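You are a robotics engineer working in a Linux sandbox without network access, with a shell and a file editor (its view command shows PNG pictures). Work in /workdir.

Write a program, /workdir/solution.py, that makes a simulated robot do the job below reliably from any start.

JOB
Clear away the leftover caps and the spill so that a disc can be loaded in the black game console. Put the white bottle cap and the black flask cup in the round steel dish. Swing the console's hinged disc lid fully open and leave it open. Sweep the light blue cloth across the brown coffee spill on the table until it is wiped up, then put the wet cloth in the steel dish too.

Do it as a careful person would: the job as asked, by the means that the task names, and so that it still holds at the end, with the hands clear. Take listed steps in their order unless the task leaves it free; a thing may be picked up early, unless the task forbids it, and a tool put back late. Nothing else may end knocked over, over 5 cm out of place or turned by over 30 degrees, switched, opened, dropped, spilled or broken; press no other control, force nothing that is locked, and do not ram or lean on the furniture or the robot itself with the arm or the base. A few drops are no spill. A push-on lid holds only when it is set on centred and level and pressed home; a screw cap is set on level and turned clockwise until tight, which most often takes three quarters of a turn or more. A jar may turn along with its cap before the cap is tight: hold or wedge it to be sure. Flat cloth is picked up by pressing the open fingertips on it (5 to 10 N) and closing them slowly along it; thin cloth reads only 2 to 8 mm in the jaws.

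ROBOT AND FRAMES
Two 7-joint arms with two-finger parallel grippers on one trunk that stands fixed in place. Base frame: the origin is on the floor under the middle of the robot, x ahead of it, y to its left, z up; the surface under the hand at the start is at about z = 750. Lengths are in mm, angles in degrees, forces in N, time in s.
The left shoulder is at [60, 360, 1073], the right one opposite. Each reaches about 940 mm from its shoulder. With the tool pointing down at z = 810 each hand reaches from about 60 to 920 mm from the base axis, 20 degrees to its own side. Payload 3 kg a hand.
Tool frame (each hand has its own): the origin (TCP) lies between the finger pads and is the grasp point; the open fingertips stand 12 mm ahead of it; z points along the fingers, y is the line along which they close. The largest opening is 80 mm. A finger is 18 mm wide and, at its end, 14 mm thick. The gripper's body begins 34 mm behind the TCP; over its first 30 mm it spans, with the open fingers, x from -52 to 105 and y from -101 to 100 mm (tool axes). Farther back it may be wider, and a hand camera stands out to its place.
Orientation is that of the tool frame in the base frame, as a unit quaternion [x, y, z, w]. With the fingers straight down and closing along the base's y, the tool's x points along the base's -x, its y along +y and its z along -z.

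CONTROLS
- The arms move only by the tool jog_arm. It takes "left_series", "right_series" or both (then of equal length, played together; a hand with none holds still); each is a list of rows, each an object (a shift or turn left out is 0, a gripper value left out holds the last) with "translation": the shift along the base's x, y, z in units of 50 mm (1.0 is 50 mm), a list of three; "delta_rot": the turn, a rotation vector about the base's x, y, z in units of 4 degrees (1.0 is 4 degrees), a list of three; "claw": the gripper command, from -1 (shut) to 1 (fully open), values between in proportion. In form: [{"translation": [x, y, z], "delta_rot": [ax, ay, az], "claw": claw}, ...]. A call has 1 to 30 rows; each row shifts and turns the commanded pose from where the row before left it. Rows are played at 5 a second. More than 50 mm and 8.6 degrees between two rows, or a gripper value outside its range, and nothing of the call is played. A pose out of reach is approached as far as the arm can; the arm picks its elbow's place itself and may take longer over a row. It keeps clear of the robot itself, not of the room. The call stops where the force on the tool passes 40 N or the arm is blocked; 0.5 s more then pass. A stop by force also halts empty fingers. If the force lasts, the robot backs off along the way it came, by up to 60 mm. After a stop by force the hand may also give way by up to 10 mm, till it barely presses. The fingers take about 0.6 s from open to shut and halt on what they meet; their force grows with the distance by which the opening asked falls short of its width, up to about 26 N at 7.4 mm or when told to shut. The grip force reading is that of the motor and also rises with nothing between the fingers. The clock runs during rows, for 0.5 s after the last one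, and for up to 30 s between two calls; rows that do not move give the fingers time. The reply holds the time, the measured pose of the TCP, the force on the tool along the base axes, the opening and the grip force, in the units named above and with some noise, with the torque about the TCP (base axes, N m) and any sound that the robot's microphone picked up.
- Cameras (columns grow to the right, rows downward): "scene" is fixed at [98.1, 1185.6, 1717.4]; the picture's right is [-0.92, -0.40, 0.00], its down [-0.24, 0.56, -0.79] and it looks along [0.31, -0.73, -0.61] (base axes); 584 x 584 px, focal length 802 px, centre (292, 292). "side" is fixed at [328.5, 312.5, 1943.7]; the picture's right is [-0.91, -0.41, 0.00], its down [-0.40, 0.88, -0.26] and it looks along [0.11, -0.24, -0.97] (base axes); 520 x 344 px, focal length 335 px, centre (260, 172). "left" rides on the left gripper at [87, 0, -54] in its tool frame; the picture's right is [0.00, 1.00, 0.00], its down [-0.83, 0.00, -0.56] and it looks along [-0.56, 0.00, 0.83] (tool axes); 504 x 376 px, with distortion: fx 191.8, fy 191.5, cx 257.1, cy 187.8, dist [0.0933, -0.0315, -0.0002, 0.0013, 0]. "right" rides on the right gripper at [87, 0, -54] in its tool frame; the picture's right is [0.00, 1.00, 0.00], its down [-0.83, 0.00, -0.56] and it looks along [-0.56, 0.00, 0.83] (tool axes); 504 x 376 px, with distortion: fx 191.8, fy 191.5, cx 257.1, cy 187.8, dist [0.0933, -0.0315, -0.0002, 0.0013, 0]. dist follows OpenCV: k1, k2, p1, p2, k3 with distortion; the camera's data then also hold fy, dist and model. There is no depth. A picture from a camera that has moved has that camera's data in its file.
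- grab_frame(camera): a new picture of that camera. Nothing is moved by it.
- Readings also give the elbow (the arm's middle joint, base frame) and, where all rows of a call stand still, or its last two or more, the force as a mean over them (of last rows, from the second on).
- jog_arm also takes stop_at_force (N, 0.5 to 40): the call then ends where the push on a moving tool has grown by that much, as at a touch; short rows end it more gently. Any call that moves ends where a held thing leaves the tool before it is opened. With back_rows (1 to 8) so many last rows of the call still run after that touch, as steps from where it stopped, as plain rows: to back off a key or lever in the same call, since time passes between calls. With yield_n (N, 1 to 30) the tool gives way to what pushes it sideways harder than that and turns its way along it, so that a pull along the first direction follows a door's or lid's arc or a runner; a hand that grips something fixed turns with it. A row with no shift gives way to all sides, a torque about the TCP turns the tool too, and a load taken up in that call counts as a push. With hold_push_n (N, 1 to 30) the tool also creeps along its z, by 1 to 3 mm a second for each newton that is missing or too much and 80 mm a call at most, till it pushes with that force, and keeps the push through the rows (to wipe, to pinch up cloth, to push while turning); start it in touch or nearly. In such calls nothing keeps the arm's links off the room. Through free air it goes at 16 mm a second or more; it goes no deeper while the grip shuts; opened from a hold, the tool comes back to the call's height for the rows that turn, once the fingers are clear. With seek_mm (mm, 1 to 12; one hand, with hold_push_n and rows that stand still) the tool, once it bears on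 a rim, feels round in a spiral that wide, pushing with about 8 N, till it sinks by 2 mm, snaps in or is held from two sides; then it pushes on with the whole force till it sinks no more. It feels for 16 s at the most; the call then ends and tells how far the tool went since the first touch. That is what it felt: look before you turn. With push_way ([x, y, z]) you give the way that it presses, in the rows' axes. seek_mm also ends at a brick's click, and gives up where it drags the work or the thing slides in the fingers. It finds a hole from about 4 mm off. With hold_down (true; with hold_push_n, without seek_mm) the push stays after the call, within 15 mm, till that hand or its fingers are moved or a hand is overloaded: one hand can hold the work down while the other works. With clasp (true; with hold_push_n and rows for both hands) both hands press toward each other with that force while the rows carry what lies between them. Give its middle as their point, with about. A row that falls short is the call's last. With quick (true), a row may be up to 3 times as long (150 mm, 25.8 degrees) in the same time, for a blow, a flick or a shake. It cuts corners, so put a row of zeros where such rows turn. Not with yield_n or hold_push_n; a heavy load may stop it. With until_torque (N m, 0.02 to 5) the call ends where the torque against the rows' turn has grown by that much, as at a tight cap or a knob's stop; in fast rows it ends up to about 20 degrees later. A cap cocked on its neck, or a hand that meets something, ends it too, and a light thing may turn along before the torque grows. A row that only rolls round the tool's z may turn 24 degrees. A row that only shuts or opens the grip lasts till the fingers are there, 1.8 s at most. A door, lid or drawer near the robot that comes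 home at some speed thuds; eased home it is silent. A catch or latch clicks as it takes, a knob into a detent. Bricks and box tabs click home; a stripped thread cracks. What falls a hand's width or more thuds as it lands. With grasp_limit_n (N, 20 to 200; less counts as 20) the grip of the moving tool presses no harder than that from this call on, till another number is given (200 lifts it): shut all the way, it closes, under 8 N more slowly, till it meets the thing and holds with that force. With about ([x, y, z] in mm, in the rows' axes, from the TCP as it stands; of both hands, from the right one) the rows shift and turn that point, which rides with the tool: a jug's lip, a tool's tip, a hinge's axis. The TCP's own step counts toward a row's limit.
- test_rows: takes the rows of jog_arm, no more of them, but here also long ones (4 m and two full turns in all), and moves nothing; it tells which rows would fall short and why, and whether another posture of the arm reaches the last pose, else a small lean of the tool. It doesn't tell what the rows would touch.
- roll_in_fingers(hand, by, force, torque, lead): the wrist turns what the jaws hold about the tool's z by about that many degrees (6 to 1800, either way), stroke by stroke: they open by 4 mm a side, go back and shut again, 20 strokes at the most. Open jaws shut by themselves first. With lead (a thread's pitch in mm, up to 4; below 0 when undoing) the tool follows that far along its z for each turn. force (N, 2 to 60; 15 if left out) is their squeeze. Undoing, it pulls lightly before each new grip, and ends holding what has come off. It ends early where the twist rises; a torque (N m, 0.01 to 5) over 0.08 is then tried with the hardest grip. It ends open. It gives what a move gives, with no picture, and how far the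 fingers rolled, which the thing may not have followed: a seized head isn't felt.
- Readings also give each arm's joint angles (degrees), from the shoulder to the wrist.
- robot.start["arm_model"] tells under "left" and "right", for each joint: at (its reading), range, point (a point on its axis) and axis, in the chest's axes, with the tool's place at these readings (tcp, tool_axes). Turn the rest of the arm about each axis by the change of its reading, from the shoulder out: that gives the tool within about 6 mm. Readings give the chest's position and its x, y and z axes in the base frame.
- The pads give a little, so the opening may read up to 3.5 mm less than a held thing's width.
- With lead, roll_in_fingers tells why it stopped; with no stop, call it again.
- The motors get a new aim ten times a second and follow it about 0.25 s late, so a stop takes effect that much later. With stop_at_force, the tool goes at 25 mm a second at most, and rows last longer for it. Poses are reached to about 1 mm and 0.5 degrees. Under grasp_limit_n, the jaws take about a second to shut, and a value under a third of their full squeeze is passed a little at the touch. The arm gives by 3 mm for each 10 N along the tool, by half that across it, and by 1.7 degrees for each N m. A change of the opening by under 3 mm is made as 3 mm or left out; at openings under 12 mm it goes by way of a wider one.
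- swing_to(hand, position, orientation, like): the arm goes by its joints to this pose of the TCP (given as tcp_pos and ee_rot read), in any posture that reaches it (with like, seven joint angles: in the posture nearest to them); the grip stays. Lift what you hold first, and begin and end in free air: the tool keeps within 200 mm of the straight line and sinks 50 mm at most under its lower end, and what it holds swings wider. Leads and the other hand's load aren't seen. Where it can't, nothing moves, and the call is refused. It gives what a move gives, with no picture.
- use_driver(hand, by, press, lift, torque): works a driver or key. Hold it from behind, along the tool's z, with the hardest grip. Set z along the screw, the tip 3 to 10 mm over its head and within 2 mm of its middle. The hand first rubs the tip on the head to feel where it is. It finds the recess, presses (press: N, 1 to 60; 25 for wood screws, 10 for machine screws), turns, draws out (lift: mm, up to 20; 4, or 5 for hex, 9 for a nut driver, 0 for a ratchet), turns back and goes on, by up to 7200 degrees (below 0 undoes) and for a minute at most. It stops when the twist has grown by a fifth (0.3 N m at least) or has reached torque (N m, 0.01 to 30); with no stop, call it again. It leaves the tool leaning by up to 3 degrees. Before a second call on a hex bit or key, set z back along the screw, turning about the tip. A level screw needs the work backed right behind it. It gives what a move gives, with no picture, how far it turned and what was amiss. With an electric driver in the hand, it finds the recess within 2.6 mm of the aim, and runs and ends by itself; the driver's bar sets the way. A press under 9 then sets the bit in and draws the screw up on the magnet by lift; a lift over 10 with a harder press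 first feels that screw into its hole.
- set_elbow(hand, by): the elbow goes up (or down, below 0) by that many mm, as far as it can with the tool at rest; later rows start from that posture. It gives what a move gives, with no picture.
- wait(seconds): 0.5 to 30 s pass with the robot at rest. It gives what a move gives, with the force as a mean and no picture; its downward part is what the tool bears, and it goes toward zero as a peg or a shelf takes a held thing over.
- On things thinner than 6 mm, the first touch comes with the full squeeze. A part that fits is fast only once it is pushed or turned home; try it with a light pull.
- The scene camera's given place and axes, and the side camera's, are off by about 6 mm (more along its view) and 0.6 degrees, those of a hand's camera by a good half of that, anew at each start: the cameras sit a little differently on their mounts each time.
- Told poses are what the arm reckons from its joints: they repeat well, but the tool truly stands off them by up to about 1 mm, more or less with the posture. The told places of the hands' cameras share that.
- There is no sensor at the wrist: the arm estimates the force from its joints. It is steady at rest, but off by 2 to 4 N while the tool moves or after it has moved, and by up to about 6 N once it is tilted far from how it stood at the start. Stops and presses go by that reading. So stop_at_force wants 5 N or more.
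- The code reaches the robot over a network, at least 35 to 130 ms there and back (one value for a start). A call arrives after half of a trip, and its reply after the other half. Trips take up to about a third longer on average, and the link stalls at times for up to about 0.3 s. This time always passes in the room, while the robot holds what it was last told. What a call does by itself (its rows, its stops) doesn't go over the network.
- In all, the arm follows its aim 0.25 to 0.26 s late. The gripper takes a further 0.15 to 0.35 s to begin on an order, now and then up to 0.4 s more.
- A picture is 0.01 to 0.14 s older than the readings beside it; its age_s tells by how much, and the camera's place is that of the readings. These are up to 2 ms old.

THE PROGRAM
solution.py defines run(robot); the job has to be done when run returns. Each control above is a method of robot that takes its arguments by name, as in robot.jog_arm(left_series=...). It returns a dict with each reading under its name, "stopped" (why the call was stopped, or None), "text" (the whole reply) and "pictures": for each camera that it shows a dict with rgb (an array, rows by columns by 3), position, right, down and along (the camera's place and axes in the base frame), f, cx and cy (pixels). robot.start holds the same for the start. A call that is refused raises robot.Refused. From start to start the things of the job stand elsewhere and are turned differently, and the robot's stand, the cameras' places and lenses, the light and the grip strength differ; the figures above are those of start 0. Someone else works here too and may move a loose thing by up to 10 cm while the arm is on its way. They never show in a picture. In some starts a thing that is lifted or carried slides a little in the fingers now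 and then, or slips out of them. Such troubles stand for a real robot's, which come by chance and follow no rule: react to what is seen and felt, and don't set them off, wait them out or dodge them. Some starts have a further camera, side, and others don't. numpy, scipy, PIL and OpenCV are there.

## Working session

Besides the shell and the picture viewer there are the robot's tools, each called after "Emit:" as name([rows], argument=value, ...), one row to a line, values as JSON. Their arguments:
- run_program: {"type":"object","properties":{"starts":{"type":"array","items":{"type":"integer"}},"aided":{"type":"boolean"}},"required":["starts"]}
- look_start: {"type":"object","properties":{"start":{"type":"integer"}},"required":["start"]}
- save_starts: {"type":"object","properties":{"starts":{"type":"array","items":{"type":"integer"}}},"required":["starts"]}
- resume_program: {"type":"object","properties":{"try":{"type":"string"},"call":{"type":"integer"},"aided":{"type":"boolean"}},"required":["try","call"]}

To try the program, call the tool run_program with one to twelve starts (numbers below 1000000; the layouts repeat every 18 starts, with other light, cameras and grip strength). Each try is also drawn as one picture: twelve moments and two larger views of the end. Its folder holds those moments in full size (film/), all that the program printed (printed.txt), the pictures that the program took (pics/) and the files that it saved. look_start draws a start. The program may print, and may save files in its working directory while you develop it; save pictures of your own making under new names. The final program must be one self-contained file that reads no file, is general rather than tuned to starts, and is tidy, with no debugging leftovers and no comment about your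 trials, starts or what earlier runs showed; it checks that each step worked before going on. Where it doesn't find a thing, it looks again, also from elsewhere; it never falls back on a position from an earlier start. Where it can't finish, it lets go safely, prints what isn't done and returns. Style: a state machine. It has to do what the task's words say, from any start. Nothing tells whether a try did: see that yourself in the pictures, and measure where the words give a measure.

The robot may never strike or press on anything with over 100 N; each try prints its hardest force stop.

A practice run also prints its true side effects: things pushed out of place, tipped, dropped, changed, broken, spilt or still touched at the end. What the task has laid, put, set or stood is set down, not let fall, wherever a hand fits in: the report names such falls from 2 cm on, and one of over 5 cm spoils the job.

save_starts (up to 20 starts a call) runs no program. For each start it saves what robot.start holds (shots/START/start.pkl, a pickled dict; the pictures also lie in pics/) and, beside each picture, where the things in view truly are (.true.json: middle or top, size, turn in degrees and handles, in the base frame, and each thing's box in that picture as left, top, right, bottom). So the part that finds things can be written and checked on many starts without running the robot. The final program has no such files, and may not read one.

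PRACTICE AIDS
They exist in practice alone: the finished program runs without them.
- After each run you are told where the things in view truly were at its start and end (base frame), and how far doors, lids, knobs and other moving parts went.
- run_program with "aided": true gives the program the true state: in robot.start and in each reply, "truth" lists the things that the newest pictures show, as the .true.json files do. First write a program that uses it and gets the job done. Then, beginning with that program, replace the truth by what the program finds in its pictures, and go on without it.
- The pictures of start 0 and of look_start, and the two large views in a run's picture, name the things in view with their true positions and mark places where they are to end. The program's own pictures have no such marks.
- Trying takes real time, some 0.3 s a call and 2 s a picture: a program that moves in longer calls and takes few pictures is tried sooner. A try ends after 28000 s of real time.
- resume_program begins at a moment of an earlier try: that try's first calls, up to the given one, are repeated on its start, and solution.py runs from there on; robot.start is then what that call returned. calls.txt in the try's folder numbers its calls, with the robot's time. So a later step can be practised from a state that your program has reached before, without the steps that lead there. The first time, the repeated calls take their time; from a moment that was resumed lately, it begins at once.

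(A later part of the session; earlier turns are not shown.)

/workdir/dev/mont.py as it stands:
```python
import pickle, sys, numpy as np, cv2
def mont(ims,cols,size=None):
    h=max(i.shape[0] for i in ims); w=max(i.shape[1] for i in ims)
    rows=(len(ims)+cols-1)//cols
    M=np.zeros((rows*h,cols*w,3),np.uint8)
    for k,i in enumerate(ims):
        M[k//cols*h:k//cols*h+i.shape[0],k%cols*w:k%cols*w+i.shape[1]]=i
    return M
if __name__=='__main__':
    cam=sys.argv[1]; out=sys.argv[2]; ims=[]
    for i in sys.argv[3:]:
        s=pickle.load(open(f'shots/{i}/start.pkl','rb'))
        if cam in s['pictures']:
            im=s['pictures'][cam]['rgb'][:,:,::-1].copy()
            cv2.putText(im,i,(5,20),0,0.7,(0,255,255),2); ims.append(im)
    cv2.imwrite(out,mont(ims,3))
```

View /workdir/view/a.png

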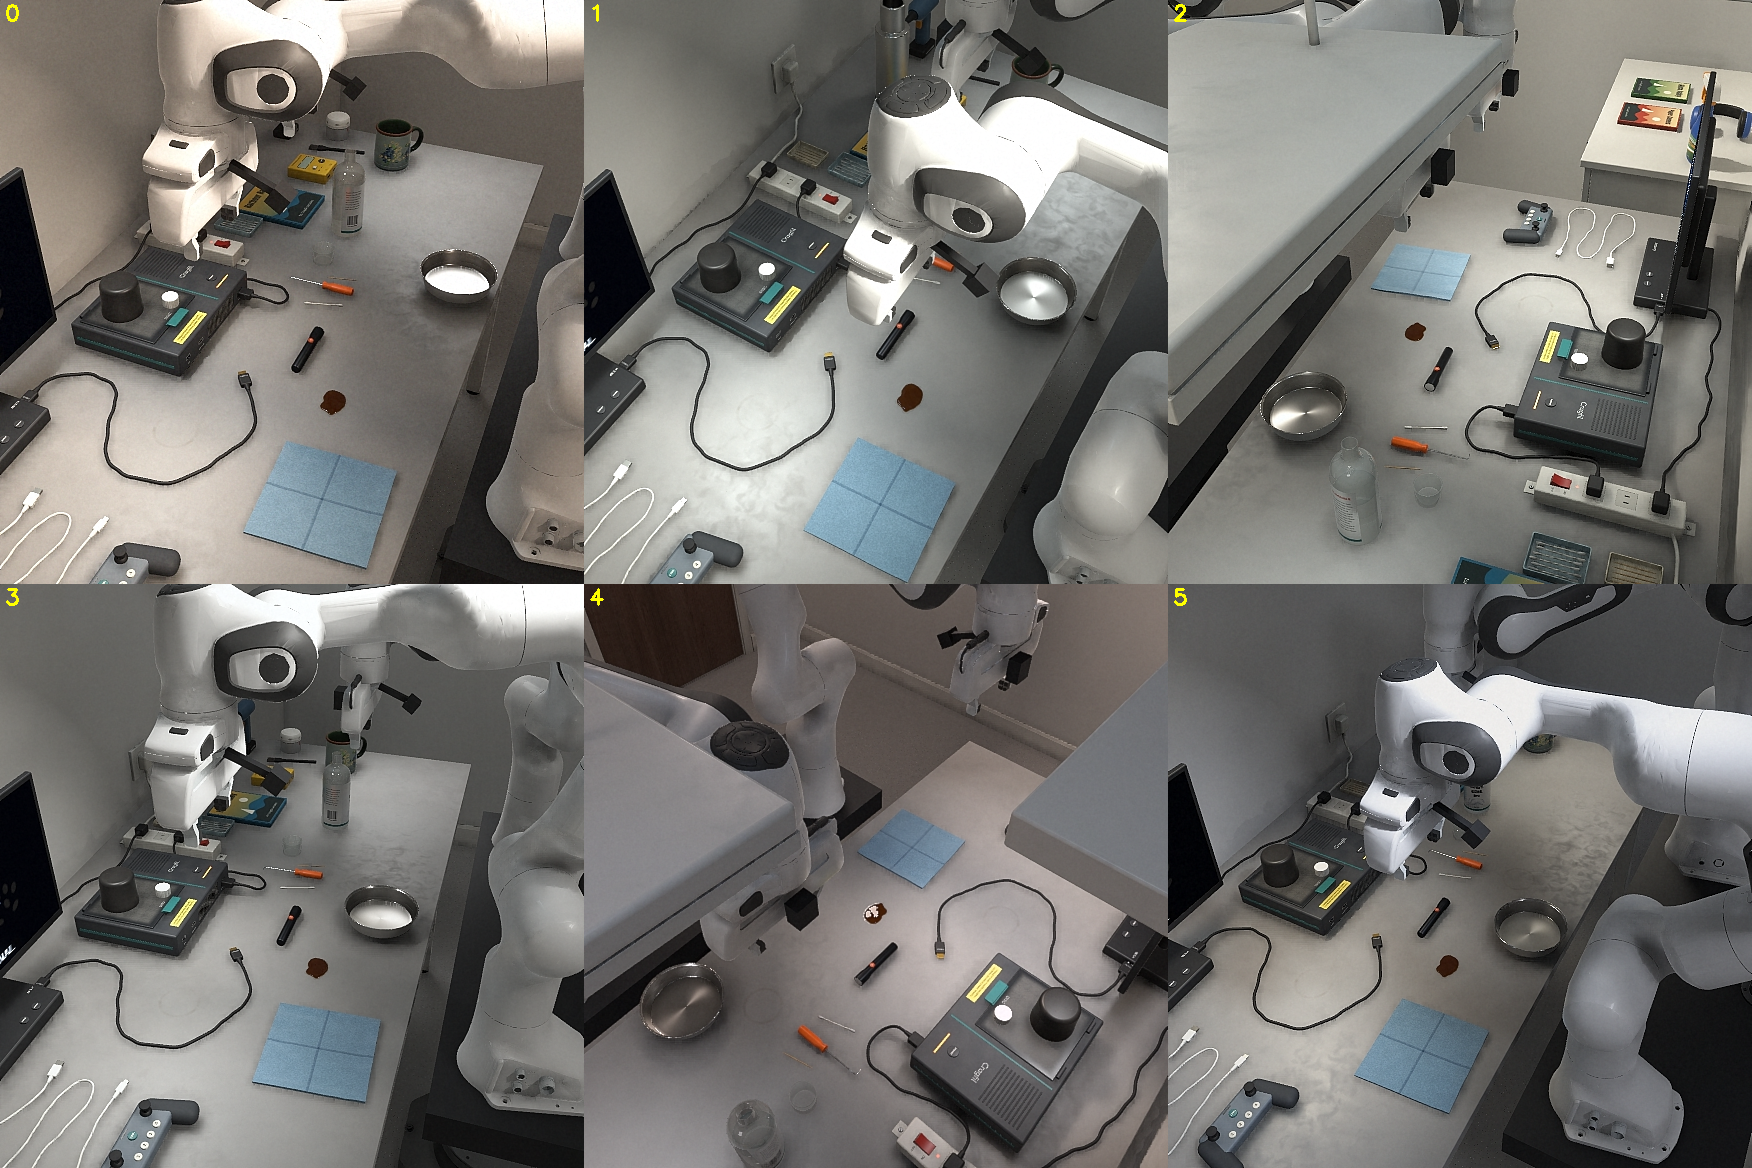

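View /workdir/view/b.png

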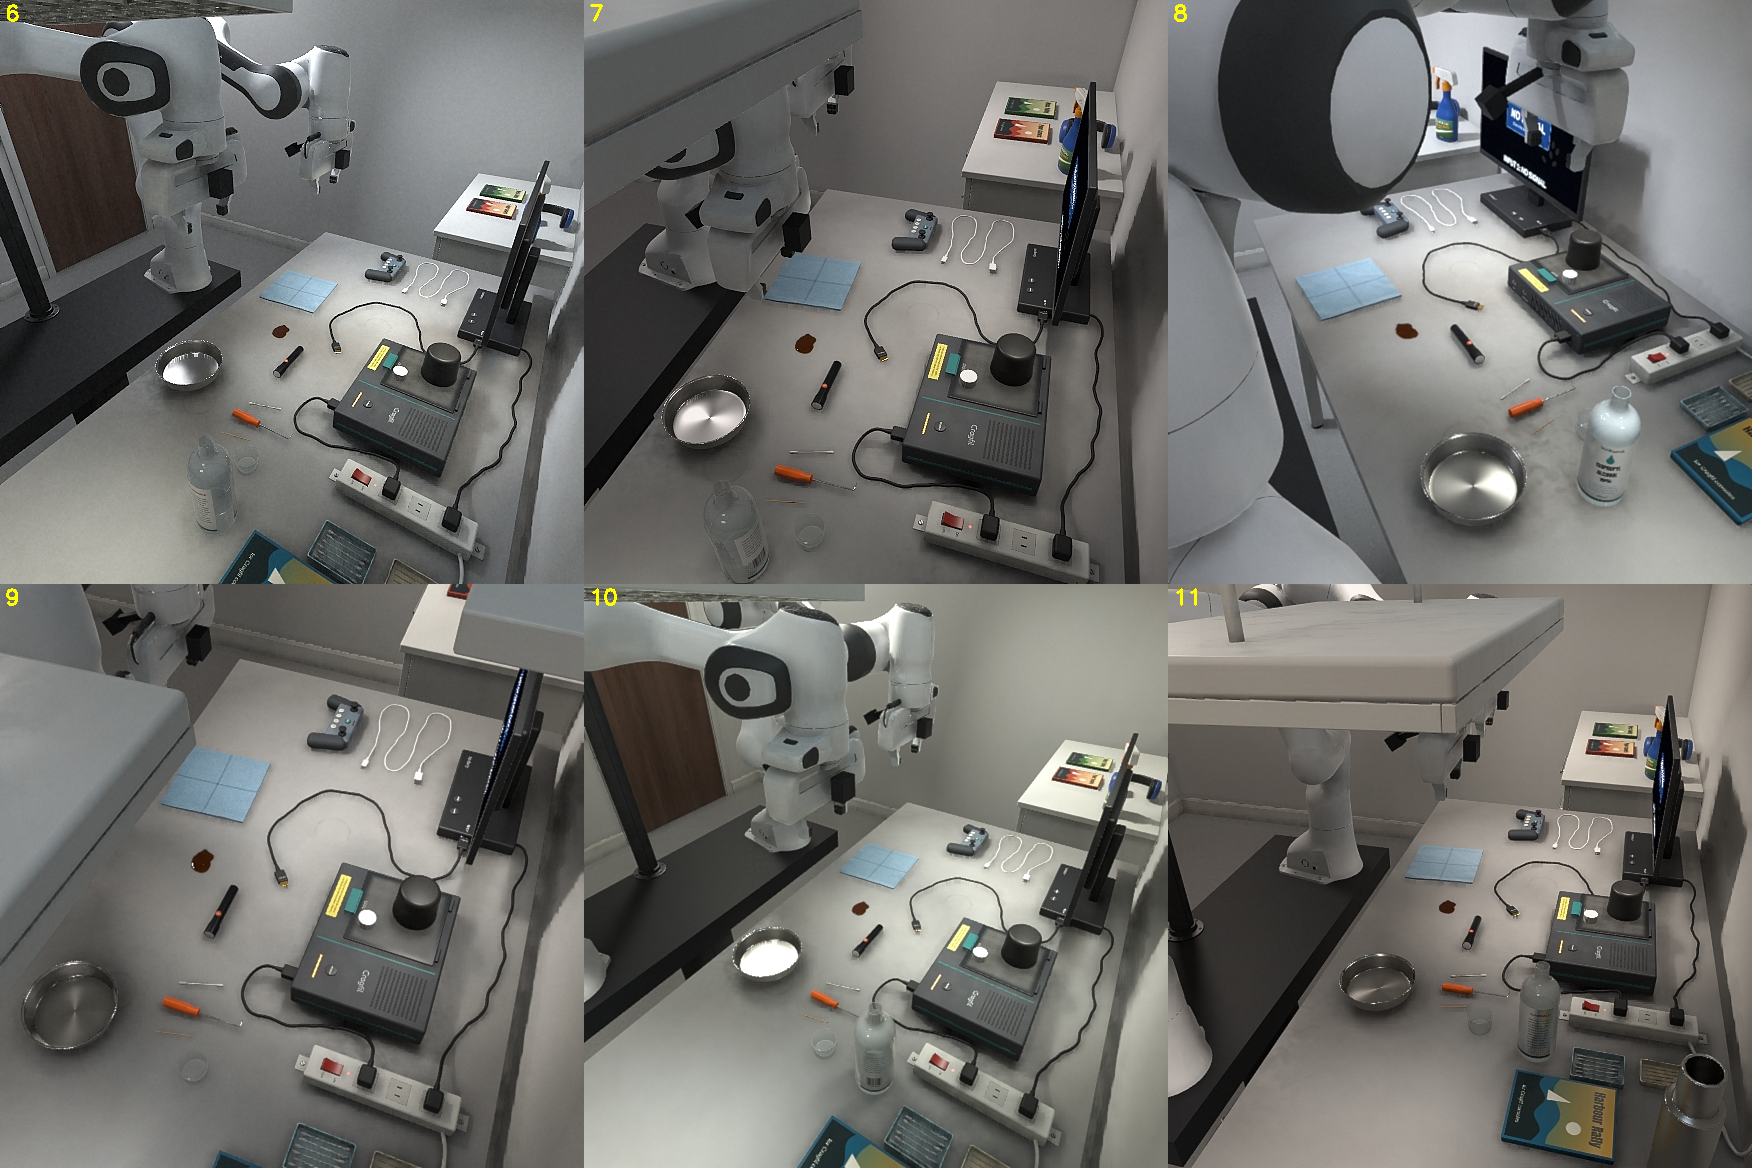

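View /workdir/view/c.png

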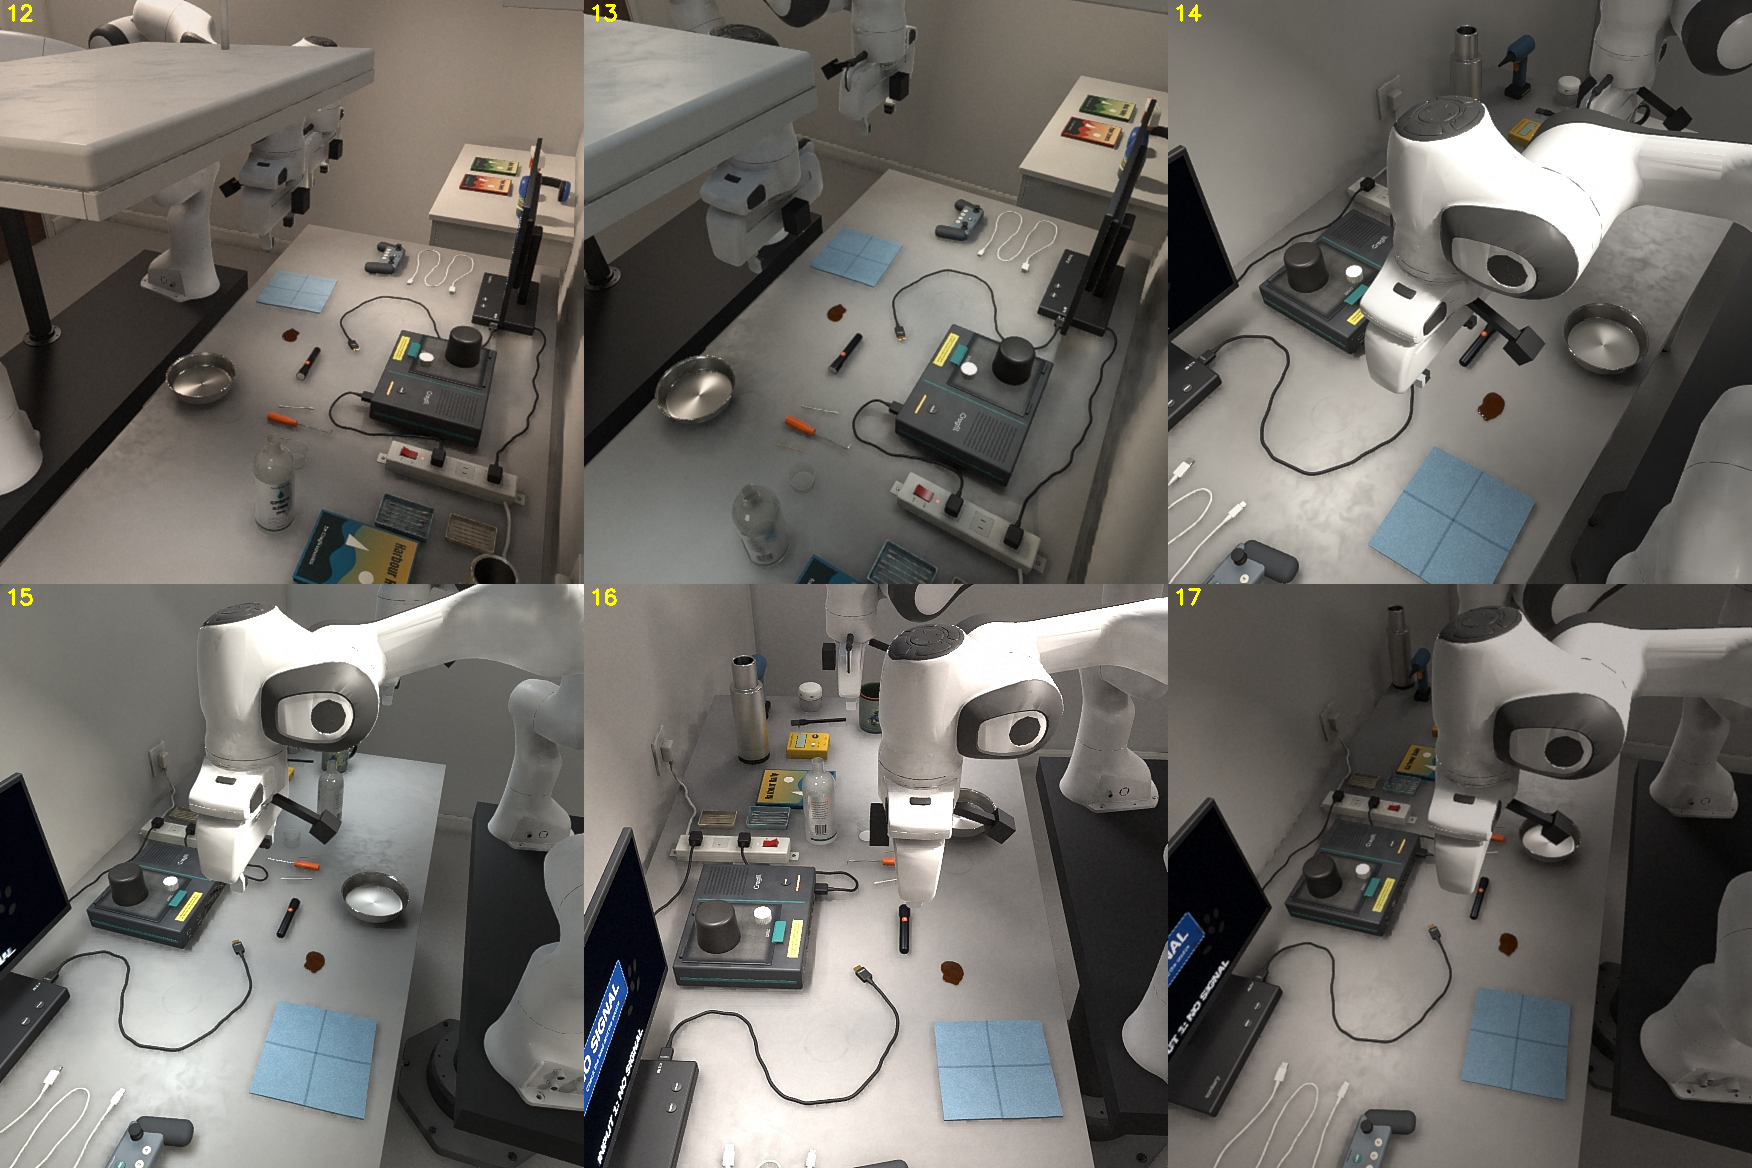

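```bash
cd /workdir; python3 dev/mont.py side view/a.png 0 1 2 3 4 5 6 7 8 9 10 11 12 13 14 15 16 17; python3 - <<'E'
import pickle, cv2, numpy as np
for i in range(18):
    s=pickle.load(open(f'shots/{i}/start.pkl','rb'))
    print(i,[(c,p['position'].round(),p['f'],p['rgb'].shape[:2]) for c,p in s['pictures'].items() if c in('scene','side')], s['pictures']['left']['f'],s['pictures']['left']['rgb'].shape,s['pictures']['left'].get('dist'), s['pictures']['right']['f'])
def crop(i,c,x0,y0,x1,y1,k):
    s=pickle.load(open(f'shots/{i}/start.pkl','rb'))
    return cv2.resize(s['pictures'][c]['rgb'][y0:y1,x0:x1,::-1],None,fx=k,fy=k,interpolation=cv2.INTER_CUBIC)
import sys; sys.path.insert(0,'dev')
from mont import mont
cv2.imwrite('view/b.png',mont([crop(7,'scene',300,320,500,500,4),crop(16,'scene',70,250,270,430,4),crop(8,'scene',320,200,520,380,4),crop(9,'scene',280,270,480,450,4)],2))
E
```

```text
0 [('scene', array([  98., 1186., 1717.]), 802.3, (584, 584)), ('side', array([ 328.,  312., 1944.]), 335.4, (344, 520))] 191.8 (376, 504, 3) [ 0.0933 -0.0315 -0.0002  0.0013  0.    ] 191.8
1 [('scene', array([  88.,  922., 1973.]), 802.3, (584, 584)), ('side', array([ 542.,  466., 2251.]), 472.6, (344, 520))] 191.8 (376, 504, 3) [ 0.0933 -0.0315 -0.0002  0.0013  0.    ] 191.8
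2 [('scene', array([ 861., -792., 1738.]), 752.6, (584, 584)), ('side', array([ 212.,  318., 2248.]), 472.6, (344, 520))] 191.8 (376, 504, 3) [ 0.0933 -0.0315 -0.0002  0.0013  0.    ] 191.8
3 [('scene', array([ 138., 1235., 1672.]), 728.8, (584, 584)), ('side', array([ 183.,  230., 1858.]), 349.7, (344, 520))] 191.8 (376, 504, 3) [ 0.0933 -0.0315 -0.0002  0.0013  0.    ] 191.8
4 [('scene', array([ 884., -381., 1757.]), 583.8, (584, 584)), ('side', array([ 341.,   62., 1953.]), 330.2, (344, 520))] 191.8 (376, 504, 3) [ 0.0933 -0.0315 -0.0002  0.0013  0.    ] 191.8
5 [('scene', array([ -27., 1019., 1822.]), 699.7, (584, 584)), ('side', array([ 337.,  -23., 2230.]), 397.1, (344, 520))] 191.8 (376, 504, 3) [ 0.0933 -0.0315 -0.0002  0.0013  0.    ] 191.8
6 [('scene', array([ 953., -476., 1458.]), 427.4, (584, 584)), ('side', array([ 589.,  148., 1912.]), 360.2, (344, 520))] 191.8 (376, 504, 3) [ 0.0933 -0.0315 -0.0002  0.0013  0.    ] 191.8
7 [('scene', array([ 780., -537., 1551.]), 544.5, (584, 584)), ('side', array([ 105.,  240., 2188.]), 472.6, (344, 520))] 191.8 (376, 504, 3) [ 0.0933 -0.0315 -0.0002  0.0013  0.    ] 191.8
8 [('scene', array([  99., -631., 1462.]), 579.6, (584, 584)), ('side', array([ 208.,    7., 1891.]), 241.3, (344, 520))] 191.8 (376, 504, 3) [ 0.0933 -0.0315 -0.0002  0.0013  0.    ] 191.8
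9 [('scene', array([ 828., -358., 1717.]), 632.6, (584, 584)), ('side', array([ 600.,  277., 1923.]), 377.3, (344, 520))] 191.8 (376, 504, 3) [ 0.0933 -0.0315 -0.0002  0.0013  0.    ] 191.8
10 [('scene', array([ 943., -542., 1497.]), 429.4, (584, 584)), ('side', array([ 258.,  229., 1852.]), 359.7, (344, 520))] 191.8 (376, 504, 3) [ 0.0933 -0.0315 -0.0002  0.0013  0.    ] 191.8
11 [('scene', array([ 751., -977., 1602.]), 624.2, (584, 584)), ('side', array([  45.,  107., 2190.]), 430.0, (344, 520))] 191.8 (376, 504, 3) [ 0.0933 -0.0315 -0.0002  0.0013  0.    ] 191.8
12 [('scene', array([ 871., -892., 1620.]), 602.0, (584, 584)), ('side', array([ 377., -243., 2206.]), 472.6, (344, 520))] 191.8 (376, 504, 3) [ 0.0933 -0.0315 -0.0002  0.0013  0.    ] 191.8
13 [('scene', array([ 886., -494., 1628.]), 519.1, (584, 584)), ('side', array([ 131.,   49., 1871.]), 290.9, (344, 520))] 191.8 (376, 504, 3) [ 0.0933 -0.0315 -0.0002  0.0013  0.    ] 191.8
14 [('scene', array([ 139.,  725., 1653.]), 622.6, (584, 584)), ('side', array([ 542.,  256., 1907.]), 386.6, (344, 520))] 191.8 (376, 504, 3) [ 0.0933 -0.0315 -0.0002  0.0013  0.    ] 191.8
15 [('scene', array([ 300.,  932., 1504.]), 497.4, (584, 584)), ('side', array([ 546.,   64., 1884.]), 408.1, (344, 520))] 191.8 (376, 504, 3) [ 0.0933 -0.0315 -0.0002  0.0013  0.    ] 191.8
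16 [('scene', array([ 526., 1141., 1792.]), 768.0, (584, 584)), ('side', array([ 291.,  208., 1929.]), 320.0, (344, 520))] 191.8 (376, 504, 3) [ 0.0933 -0.0315 -0.0002  0.0013  0.    ] 191.8
17 [('scene', array([ 359.,  772., 1633.]), 487.9, (584, 584)), ('side', array([ 137.,  138., 1830.]), 315.9, (344, 520))] 191.8 (376, 504, 3) [ 0.0933 -0.0315 -0.0002  0.0013  0.    ] 191.8
```

View /workdir/view/a.png

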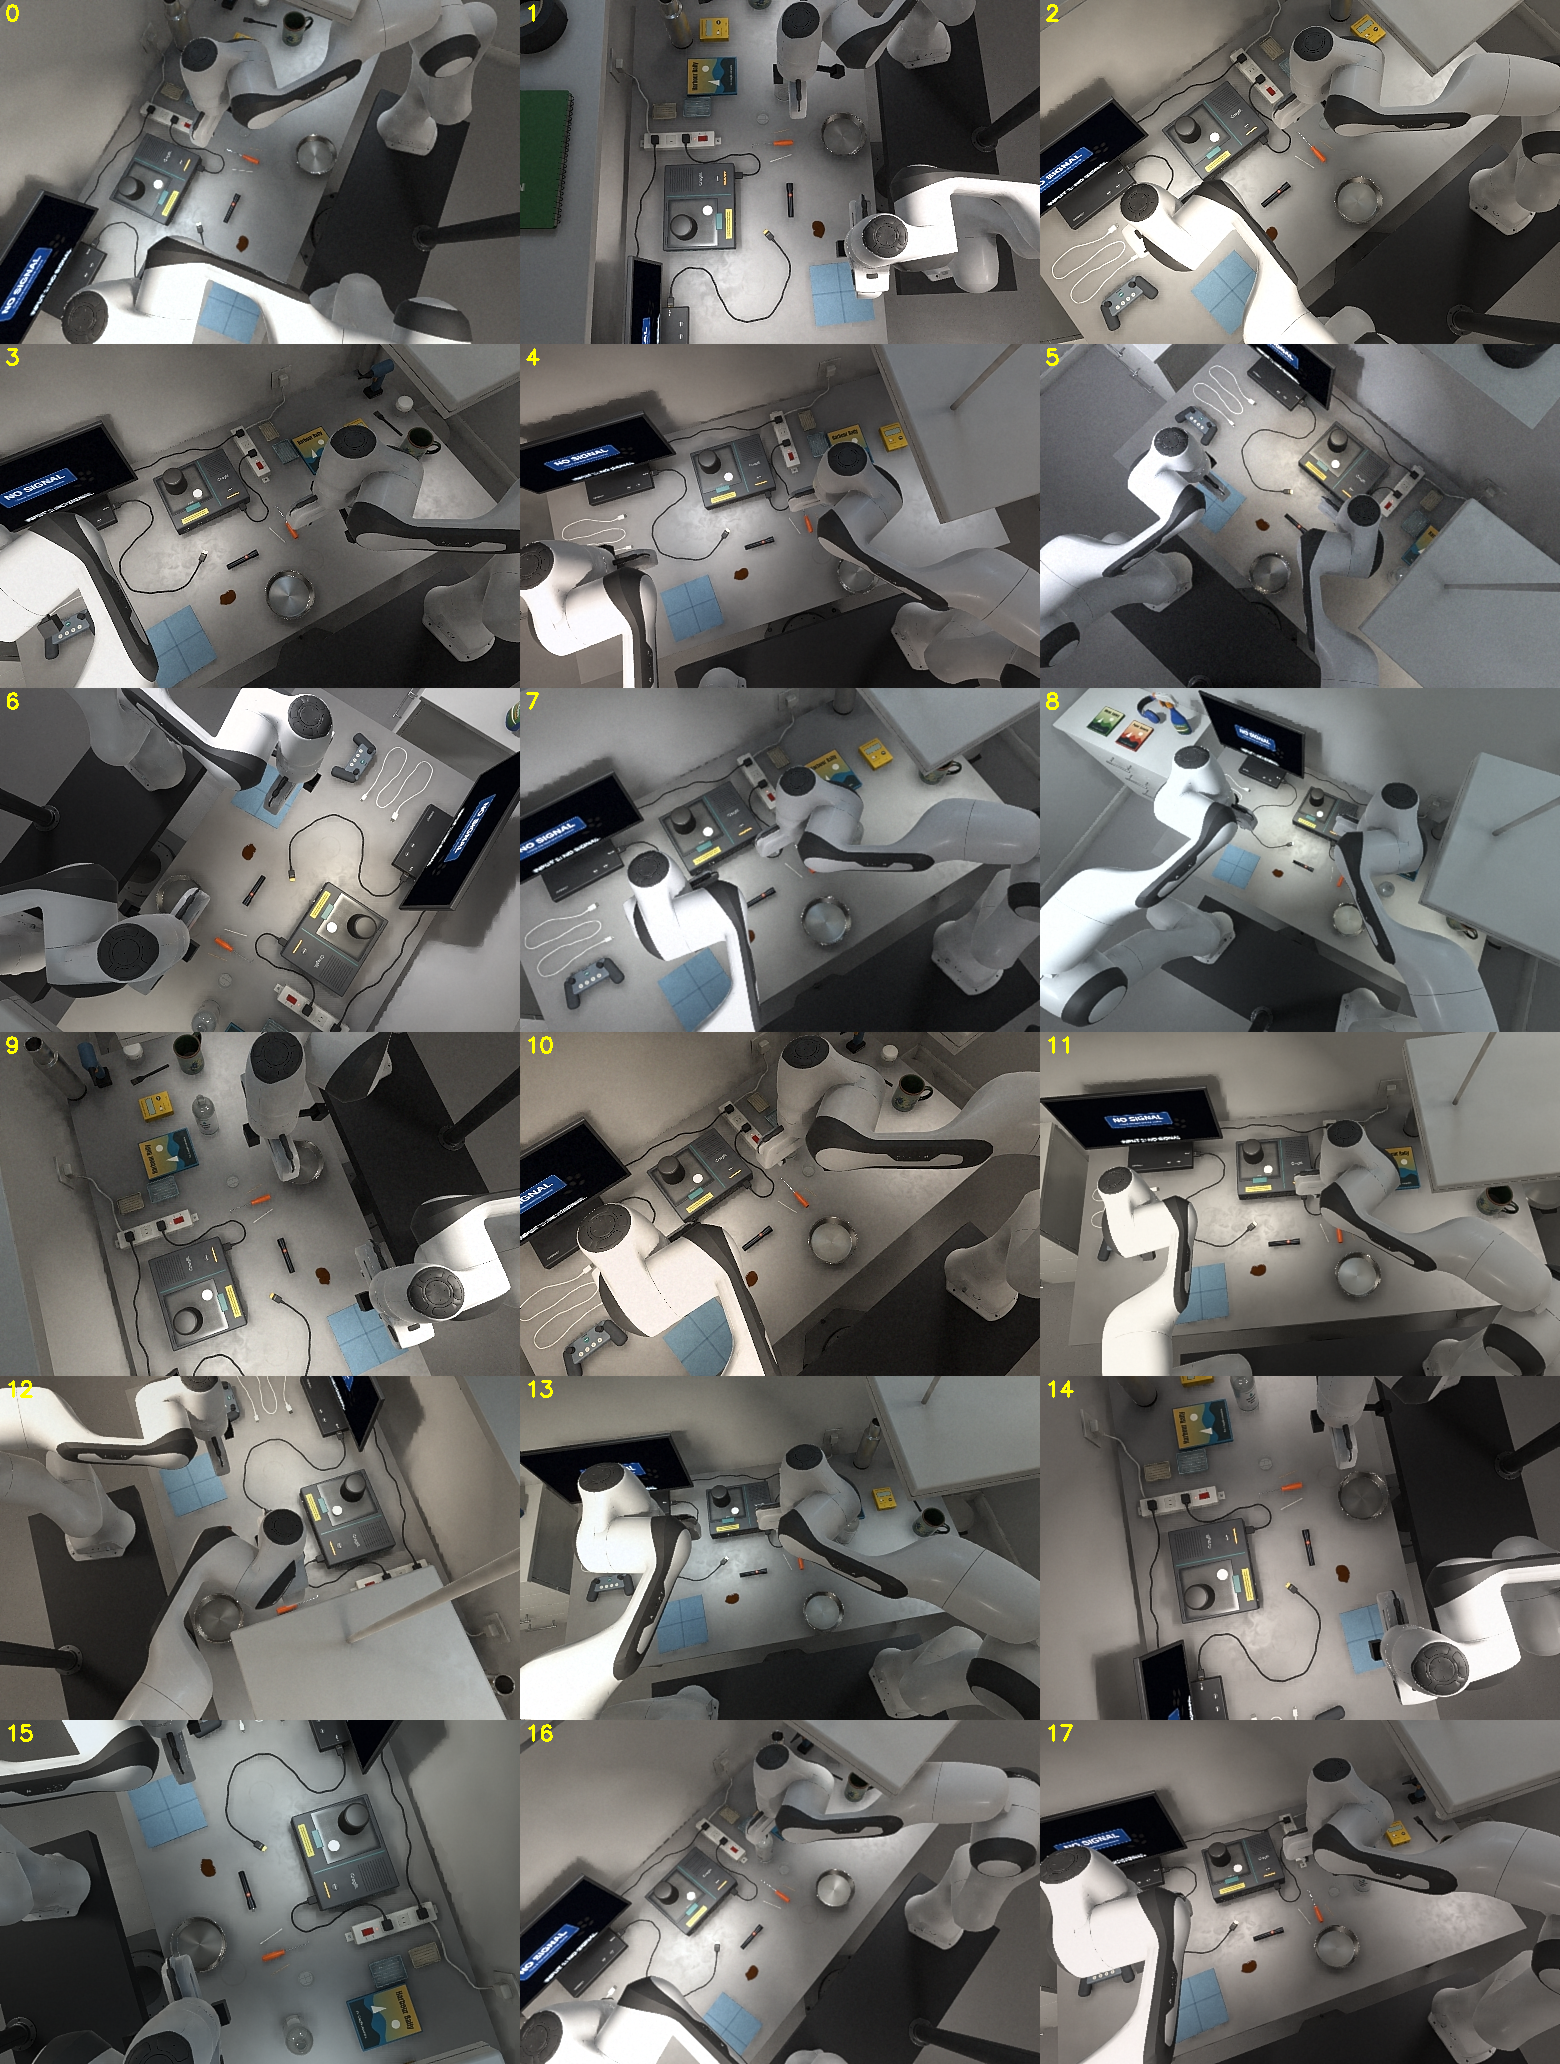

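View /workdir/view/b.png

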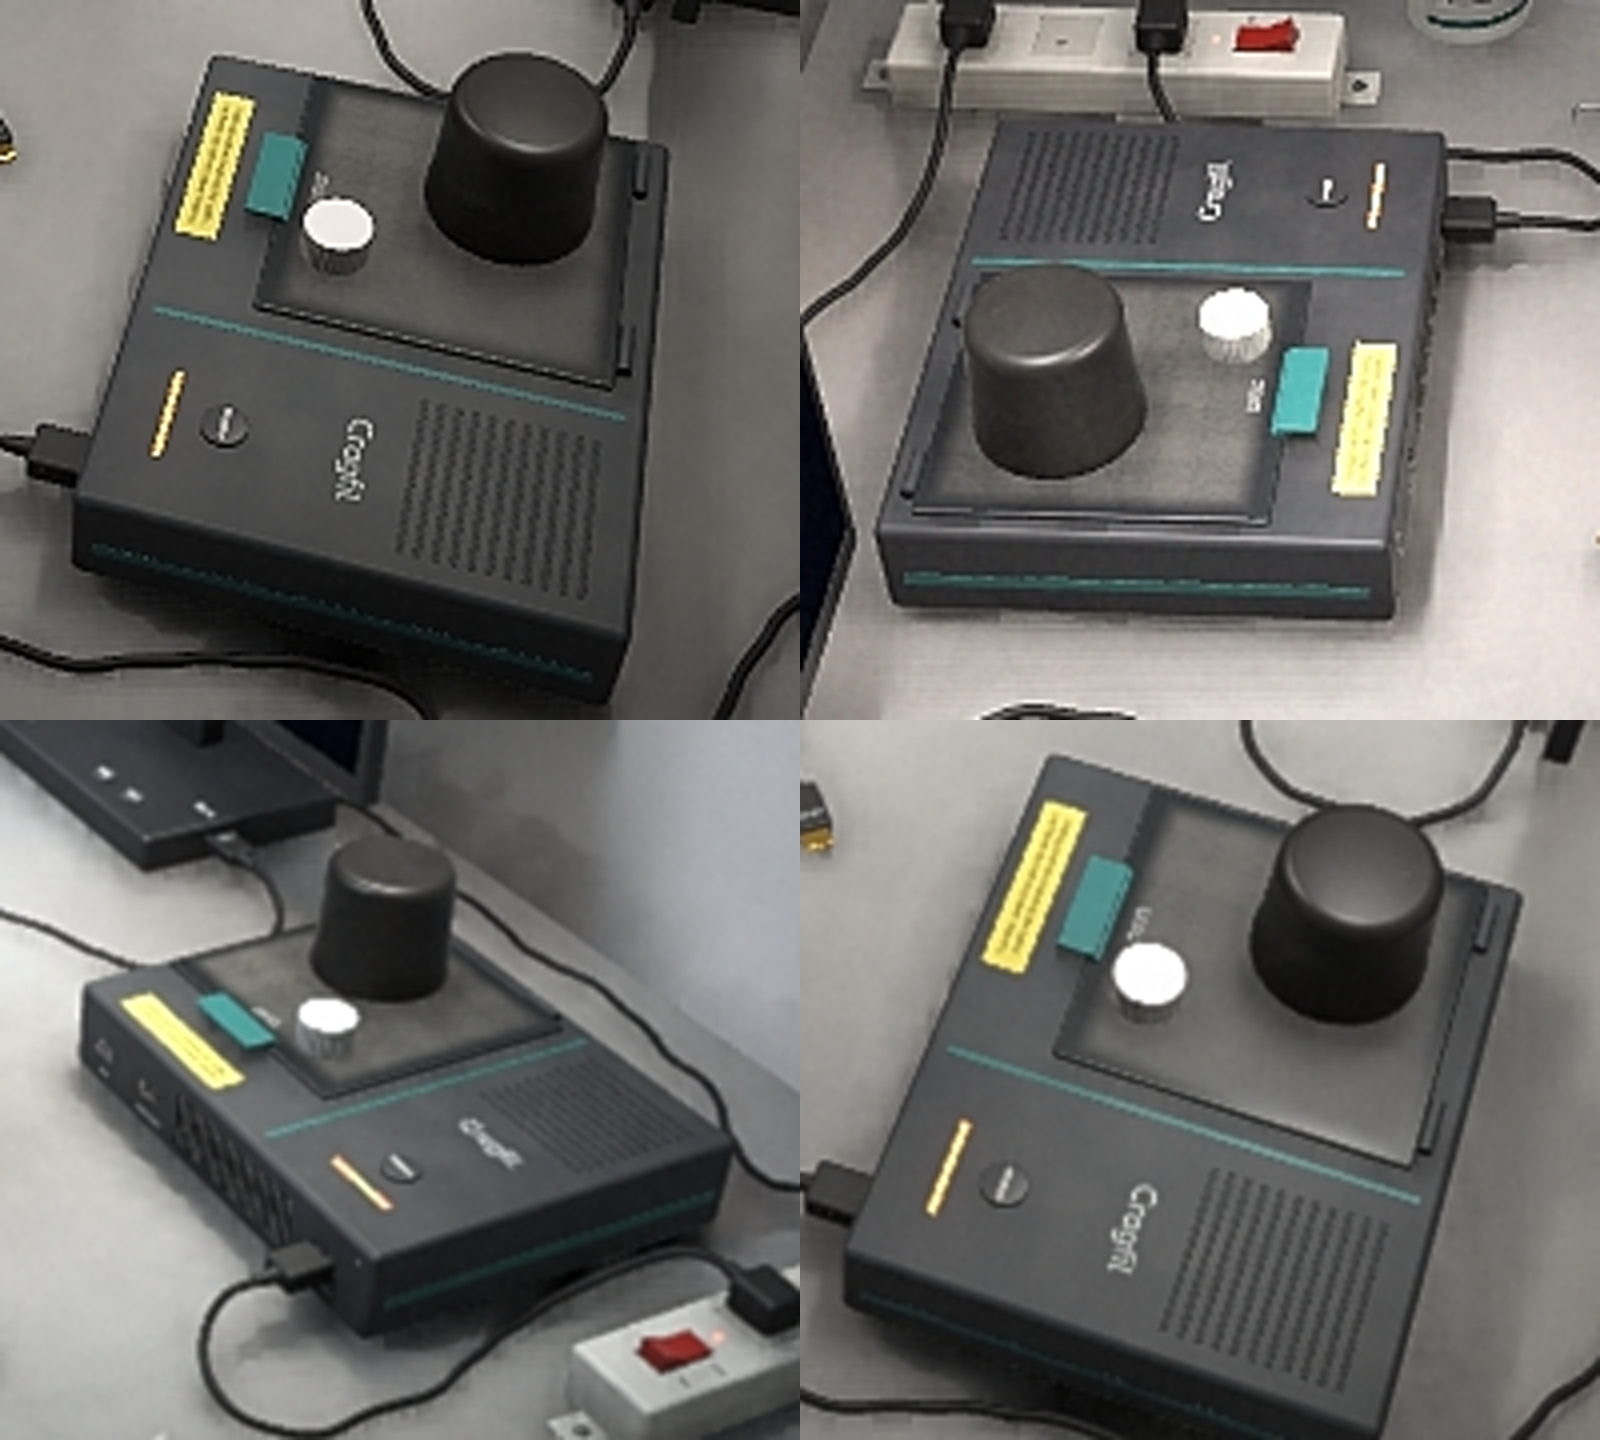

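```bash
cd /workdir; cat > dev/geo.py <<'E'
import pickle, json, numpy as np, cv2
def load(i): return pickle.load(open(f'/workdir/shots/{i}/start.pkl','rb'))
def truth(i):
    T={}
    for c in load(i)['pictures']:
        for t in json.load(open(f'/workdir/shots/{i}/pics/000_{c}.true.json'))['things']: T[t['name']]=t
    return T
def off(i): return np.array(truth(i)['disc lid']['centre'])-np.array([796,253,809.])
def ray(p,u,v):
    if 'dist' in p:
        K=np.array([[p['f'],0,p['cx']],[0,p['fy'],p['cy']],[0,0,1]])
        x,y=cv2.undistortPoints(np.array([[[u,v]]],float),K,np.array(p['dist'],float))[0,0]
    else: x,y=(u-p['cx'])/p['f'],(v-p['cy'])/p['f']
    d=np.array(p['along'])+x*np.array(p['right'])+y*np.array(p['down']); return d/np.linalg.norm(d)
def proj(p,P):
    P=np.asarray(P,float)-p['position']
    x=P@np.array(p['right']);y=P@np.array(p['down']);z=P@np.array(p['along'])
    x=x/z;y=y/z
    if 'dist' in p:
        k1,k2,p1,p2,k3=p['dist'];r2=x*x+y*y;g=1+k1*r2+k2*r2*r2+k3*r2**3
        x,y=x*g+2*p1*x*y+p2*(r2+2*x*x),y*g+p1*(r2+2*y*y)+2*p2*x*y
    return np.stack([p['cx']+p['f']*x,p['cy']+p.get('fy',p['f'])*y],-1)
def tri_rays(rs):
    A=np.zeros((3,3));b=np.zeros(3)
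    for o,d in rs:
        M=np.eye(3)-np.outer(d,d);A+=M;b+=M@o
    X=np.linalg.solve(A,b)
    return X.round(1),[round(float(np.linalg.norm(np.cross(X-o,d))),1) for o,d in rs]
def tri(obs):
    rs=[]
    for i,c,u,v in obs:
        p=load(i)['pictures'][c]; rs.append((p['position']-off(i),ray(p,u,v)))
    return tri_rays(rs)
def onz(i,c,u,v,z):
    p=load(i)['pictures'][c]; d=ray(p,u,v); o=p['position']-off(i)
    return (o+d*(z-o[2])/d[2]).round(1)
E
python3 - <<'E'
import sys; sys.path.insert(0,'dev')
from geo import *
print('lamp far corner bottom',tri([(11,'scene',395,44),(12,'scene',374,80),(13,'scene',232,103),(7,'scene',278,38),(2,'scene',343,57)]))
print('lamp near corner bottom',tri([(11,'scene',287,148),(12,'scene',100,218)]))
print('monitor top right', tri([(0,'scene',24,168),(1,'scene',27,171),(3,'scene',29,188),(15,'scene',19,190),(16,'scene',44,244),(17,'scene',42,214)]))
print('monitor bottom right', tri([(0,'scene',55,320),(1,'scene',69,290),(3,'scene',62,322),(15,'scene',70,322),(16,'scene',82,384),(17,'scene',103,320)]))
print('wall socket', tri([(1,'scene',202,70),(5,'scene',170,140),(15,'scene',158,173),(16,'scene',78,163),(17,'scene',163,138)]))
print('spill',[onz(*a,750) for a in [(0,'scene',333,401),(1,'scene',325,397),(7,'scene',221,343),(9,'scene',202,277),(14,'scene',324,405)]])
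print('table corners',onz(0,'scene',543,165,750),onz(6,'scene',327,233,750),onz(9,'scene',240,77,750))
print('table back edge',onz(8,'scene',584,320,750),onz(9,'scene',520,480,750))
print('plug',onz(0,'scene',242,374,755),onz(9,'scene',283,303,755))
print('flask',tri([(14,'scene',298,32),(16,'scene',160,77),(11,'scene',535,487)]))
print('lamp2', tri([(4,'scene',424,262),(9,'scene',455,65)]))
# console corners
for n,u,v in [('fl',300+210/4,320+57/4),('bl',300+668/4,320+150/4),('br',300+625/4,320+635/4),('fr',300+75/4,320+497/4)]: print(n,onz(7,'scene',u,v,806))
E
```

```text
lamp far corner bottom (array([ 669.4,  -82. , 1460.8]), [8.1, 12.7, 6.9, 9.2, 21.2])
lamp near corner bottom (array([ 663.8, -605.2, 1488.4]), [4.5, 4.5])
monitor top right (array([ 881.8,  371.9, 1139.3]), [1.0, 5.6, 3.7, 6.7, 9.3, 4.7])
monitor bottom right (array([878.9, 371.7, 857.1]), [10.7, 7.4, 9.3, 5.9, 8.9, 9.3])
wall socket (array([1024.4, -234.9,  879.1]), [14.5, 6.4, 9.4, 17.1, 11.5])
spill [array([414.5, 277.1, 750. ]), array([404.5, 278.1, 750. ]), array([406.4, 286.2, 750. ]), array([400.6, 278.9, 750. ]), array([415.2, 272.2, 750. ])]
table corners [ 227.9 -698.5  750. ] [240.8 862.4 750. ] [213.2 892.1 750. ]
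table back edge [1047.1    6.9  750. ] [1036.8   93.   750. ]
plug [581.7 283.2 755. ] [570.6 273.8 755. ]
flask (array([ 880.1, -364.6, 1031.3]), [14.6, 26.1, 14.7])
lamp2 (array([ 808.3,  -93.1, 1544.4]), [0.9, 0.9])
fl [669.8 333.1 806. ]
bl [888.  334.4 806. ]
br [886.1  70.8 806. ]
fr [671.   69.4 806. ]
```

```bash
cd /workdir; python3 - <<'E'
import sys; sys.path.insert(0,'dev')
from geo import *
print('lamp front-left corner',tri([(12,'side',232,261),(5,'side',292,286),(8,'side',380,202),(4,'side',420,178),(11,'side',392,160),(13,'side',385,91),(2,'side',393,76)]))
print('lamp back-left corner',tri([(12,'side',497,191),(5,'side',396,159),(8,'side',437,64)]))
print('shelf edge',[onz(1,'side',81,100,z) for z in (1200,1400,1500)],[onz(5,'side',440,85,z) for z in (1200,1400,1500)],[onz(9,'side',20,320,z) for z in (1200,1400,1500)])
print('pole foot',tri([(0,'side',425,240),(1,'side',465,135),(6,'side',45,128),(9,'side',452,105),(14,'side',470,92)]))
E
```

```text
lamp front-left corner (array([ 346.9,  -86.8, 1508.3]), [31.8, 36.0, 6.6, 15.6, 20.3, 29.6, 8.0])
lamp back-left corner (array([ 696.1, -105.6, 1489.5]), [85.1, 77.9, 10.7])
shelf edge [array([ 948.5,   12.8, 1200. ]), array([ 871.1,   98.9, 1400. ]), array([ 832.5,  142. , 1500. ])] [array([ 979.6,  -56.8, 1200. ]), array([ 854.8,  -40.6, 1400. ]), array([ 792.3,  -32.4, 1500. ])] [array([1038.9,  222.4, 1200. ]), array([ 917.6,  237.5, 1400. ]), array([ 857. ,  245.1, 1500. ])]
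pole foot (array([-112.8,   40.5,  867.6]), [5.6, 6.7, 33.2, 19.4, 49.5])
```

```bash
cd /workdir; cat > dev/lib.py <<'E'
import math
import numpy as np
import cv2
from scipy.spatial.transform import Rotation, Slerp

DOWN = Rotation.from_quat([0, 1, 0, 0])

def aim(tilt=0.0, heading=0.0, roll=0.0):
    return (Rotation.from_euler('z', heading, degrees=True) * Rotation.from_euler('y', -tilt, degrees=True)
            * Rotation.from_euler('z', roll, degrees=True) * DOWN)

class Arm:
    def __init__(self, robot, side):
        self.robot, self.side = robot, side
        self.take(robot.start)
    def take(self, r):
        self.last = r
        s = self.side
        self.pos = np.array(r[s + '_tcp_pos'], float)
        self.rot = Rotation.from_quat(r[s + '_ee_rot'])
        self.force = np.array(r[s + '_force'], float)
        self.gap = r[s + '_finger_gap']
        return r
    def rows(self, path, step=45.0, turn=8.0):
        rows = []; p, R = self.pos, self.rot
        for q, S in path:
            d = np.asarray(q, float) - p; w = (S * R.inv()).as_rotvec(degrees=True)
            n = max(1, math.ceil(np.linalg.norm(d) / step), math.ceil(np.linalg.norm(w) / turn))
            rows += [{'translation': (d / n / 50).tolist(), 'delta_rot': (w / n / 4).tolist()} for _ in range(n)]
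            p, R = np.asarray(q, float), S
        return rows
    def play(self, rows, **kw):
        for i in range(0, len(rows), 30):
            r = self.take(self.robot.jog_arm(**{self.side + '_series': rows[i:i + 30]}, **kw))
            if r['stopped']: break
        return r
    def follow(self, path, step=45.0, turn=8.0, claw=None, **kw):
        rows = self.rows(path, step, turn)
        if claw is not None: rows[0]['claw'] = claw
        return self.play(rows, **kw)
    def move(self, pos, rot=None, **kw):
        return self.follow([(pos, self.rot if rot is None else rot)], **kw)
    def grip(self, opening, n=1, **kw):
        return self.play([{'claw': opening / 40 - 1}] * n, **kw)
    def show(self, tag=''):
        r = self.last; s = self.side
        print(tag, 't', r['clock'], 'pos', self.pos, 'F', self.force, 'M', r[s + '_moment'], 'gap', self.gap, 'gf', r[s + '_gripper_force'], 'q', r[s + '_joint angles'], 'elb', r[s+'_elbow'], 'stop', r['stopped'], list(r.get('pictures') or {}))
    def look(self):
        return self.take(self.robot.grab_frame(camera=self.side))['pictures'][self.side]
E
cat > dev/e1.py <<'E'
def run(robot):
    L, R = Arm(robot, 'left'), Arm(robot, 'right')
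    T = {t['name']: t for t in robot.start['truth']} if isinstance(robot.start['truth'], list) else robot.start['truth']
    print(type(robot.start['truth']), list(T))
    r = R.move([380, -400, 1150], aim(-20, 0)); R.show('park'); print(r['text']); print(list(r))
    R.look()
    tab = np.array(T['disc lid']['handles'][0]); cup = np.array(T['flask cup']['centre']); 
    L.move([430, 220, 1130], aim(-25)); L.show('survey'); L.look()
    L.move([600, 200, 1050], aim(-10)); L.show('survey2'); L.look()
    L.move(tab + [30, 0, 150], aim(0)); L.show('over'); L.look()
    L.move(tab + [-10, 0, 60], aim(0)); L.show('close'); L.look()
    L.move(tab + [-30, 0, 40], aim(30)); L.show('close'); L.look()
    L.move(tab + [-60, 0, 30], aim(40)); L.show('close'); L.look()
    L.move(tab + [-30, 0, 100], aim(0)); L.show('close')
    L.move(tab + [0, 10, 50], aim(0, -90)); L.show('side'); L.look()
    L.move(tab + [-30, 0, 100], aim(0)); L.show('close')
    for tilt in (0, 10, 20, 30):
        print(tilt, robot.test_rows(left_series=L.rows([(cup + [0, 0, 15], aim(tilt, -13))]))['text'])
E
cat dev/lib.py dev/e1.py > solution.py
```

```text
(no output)
```

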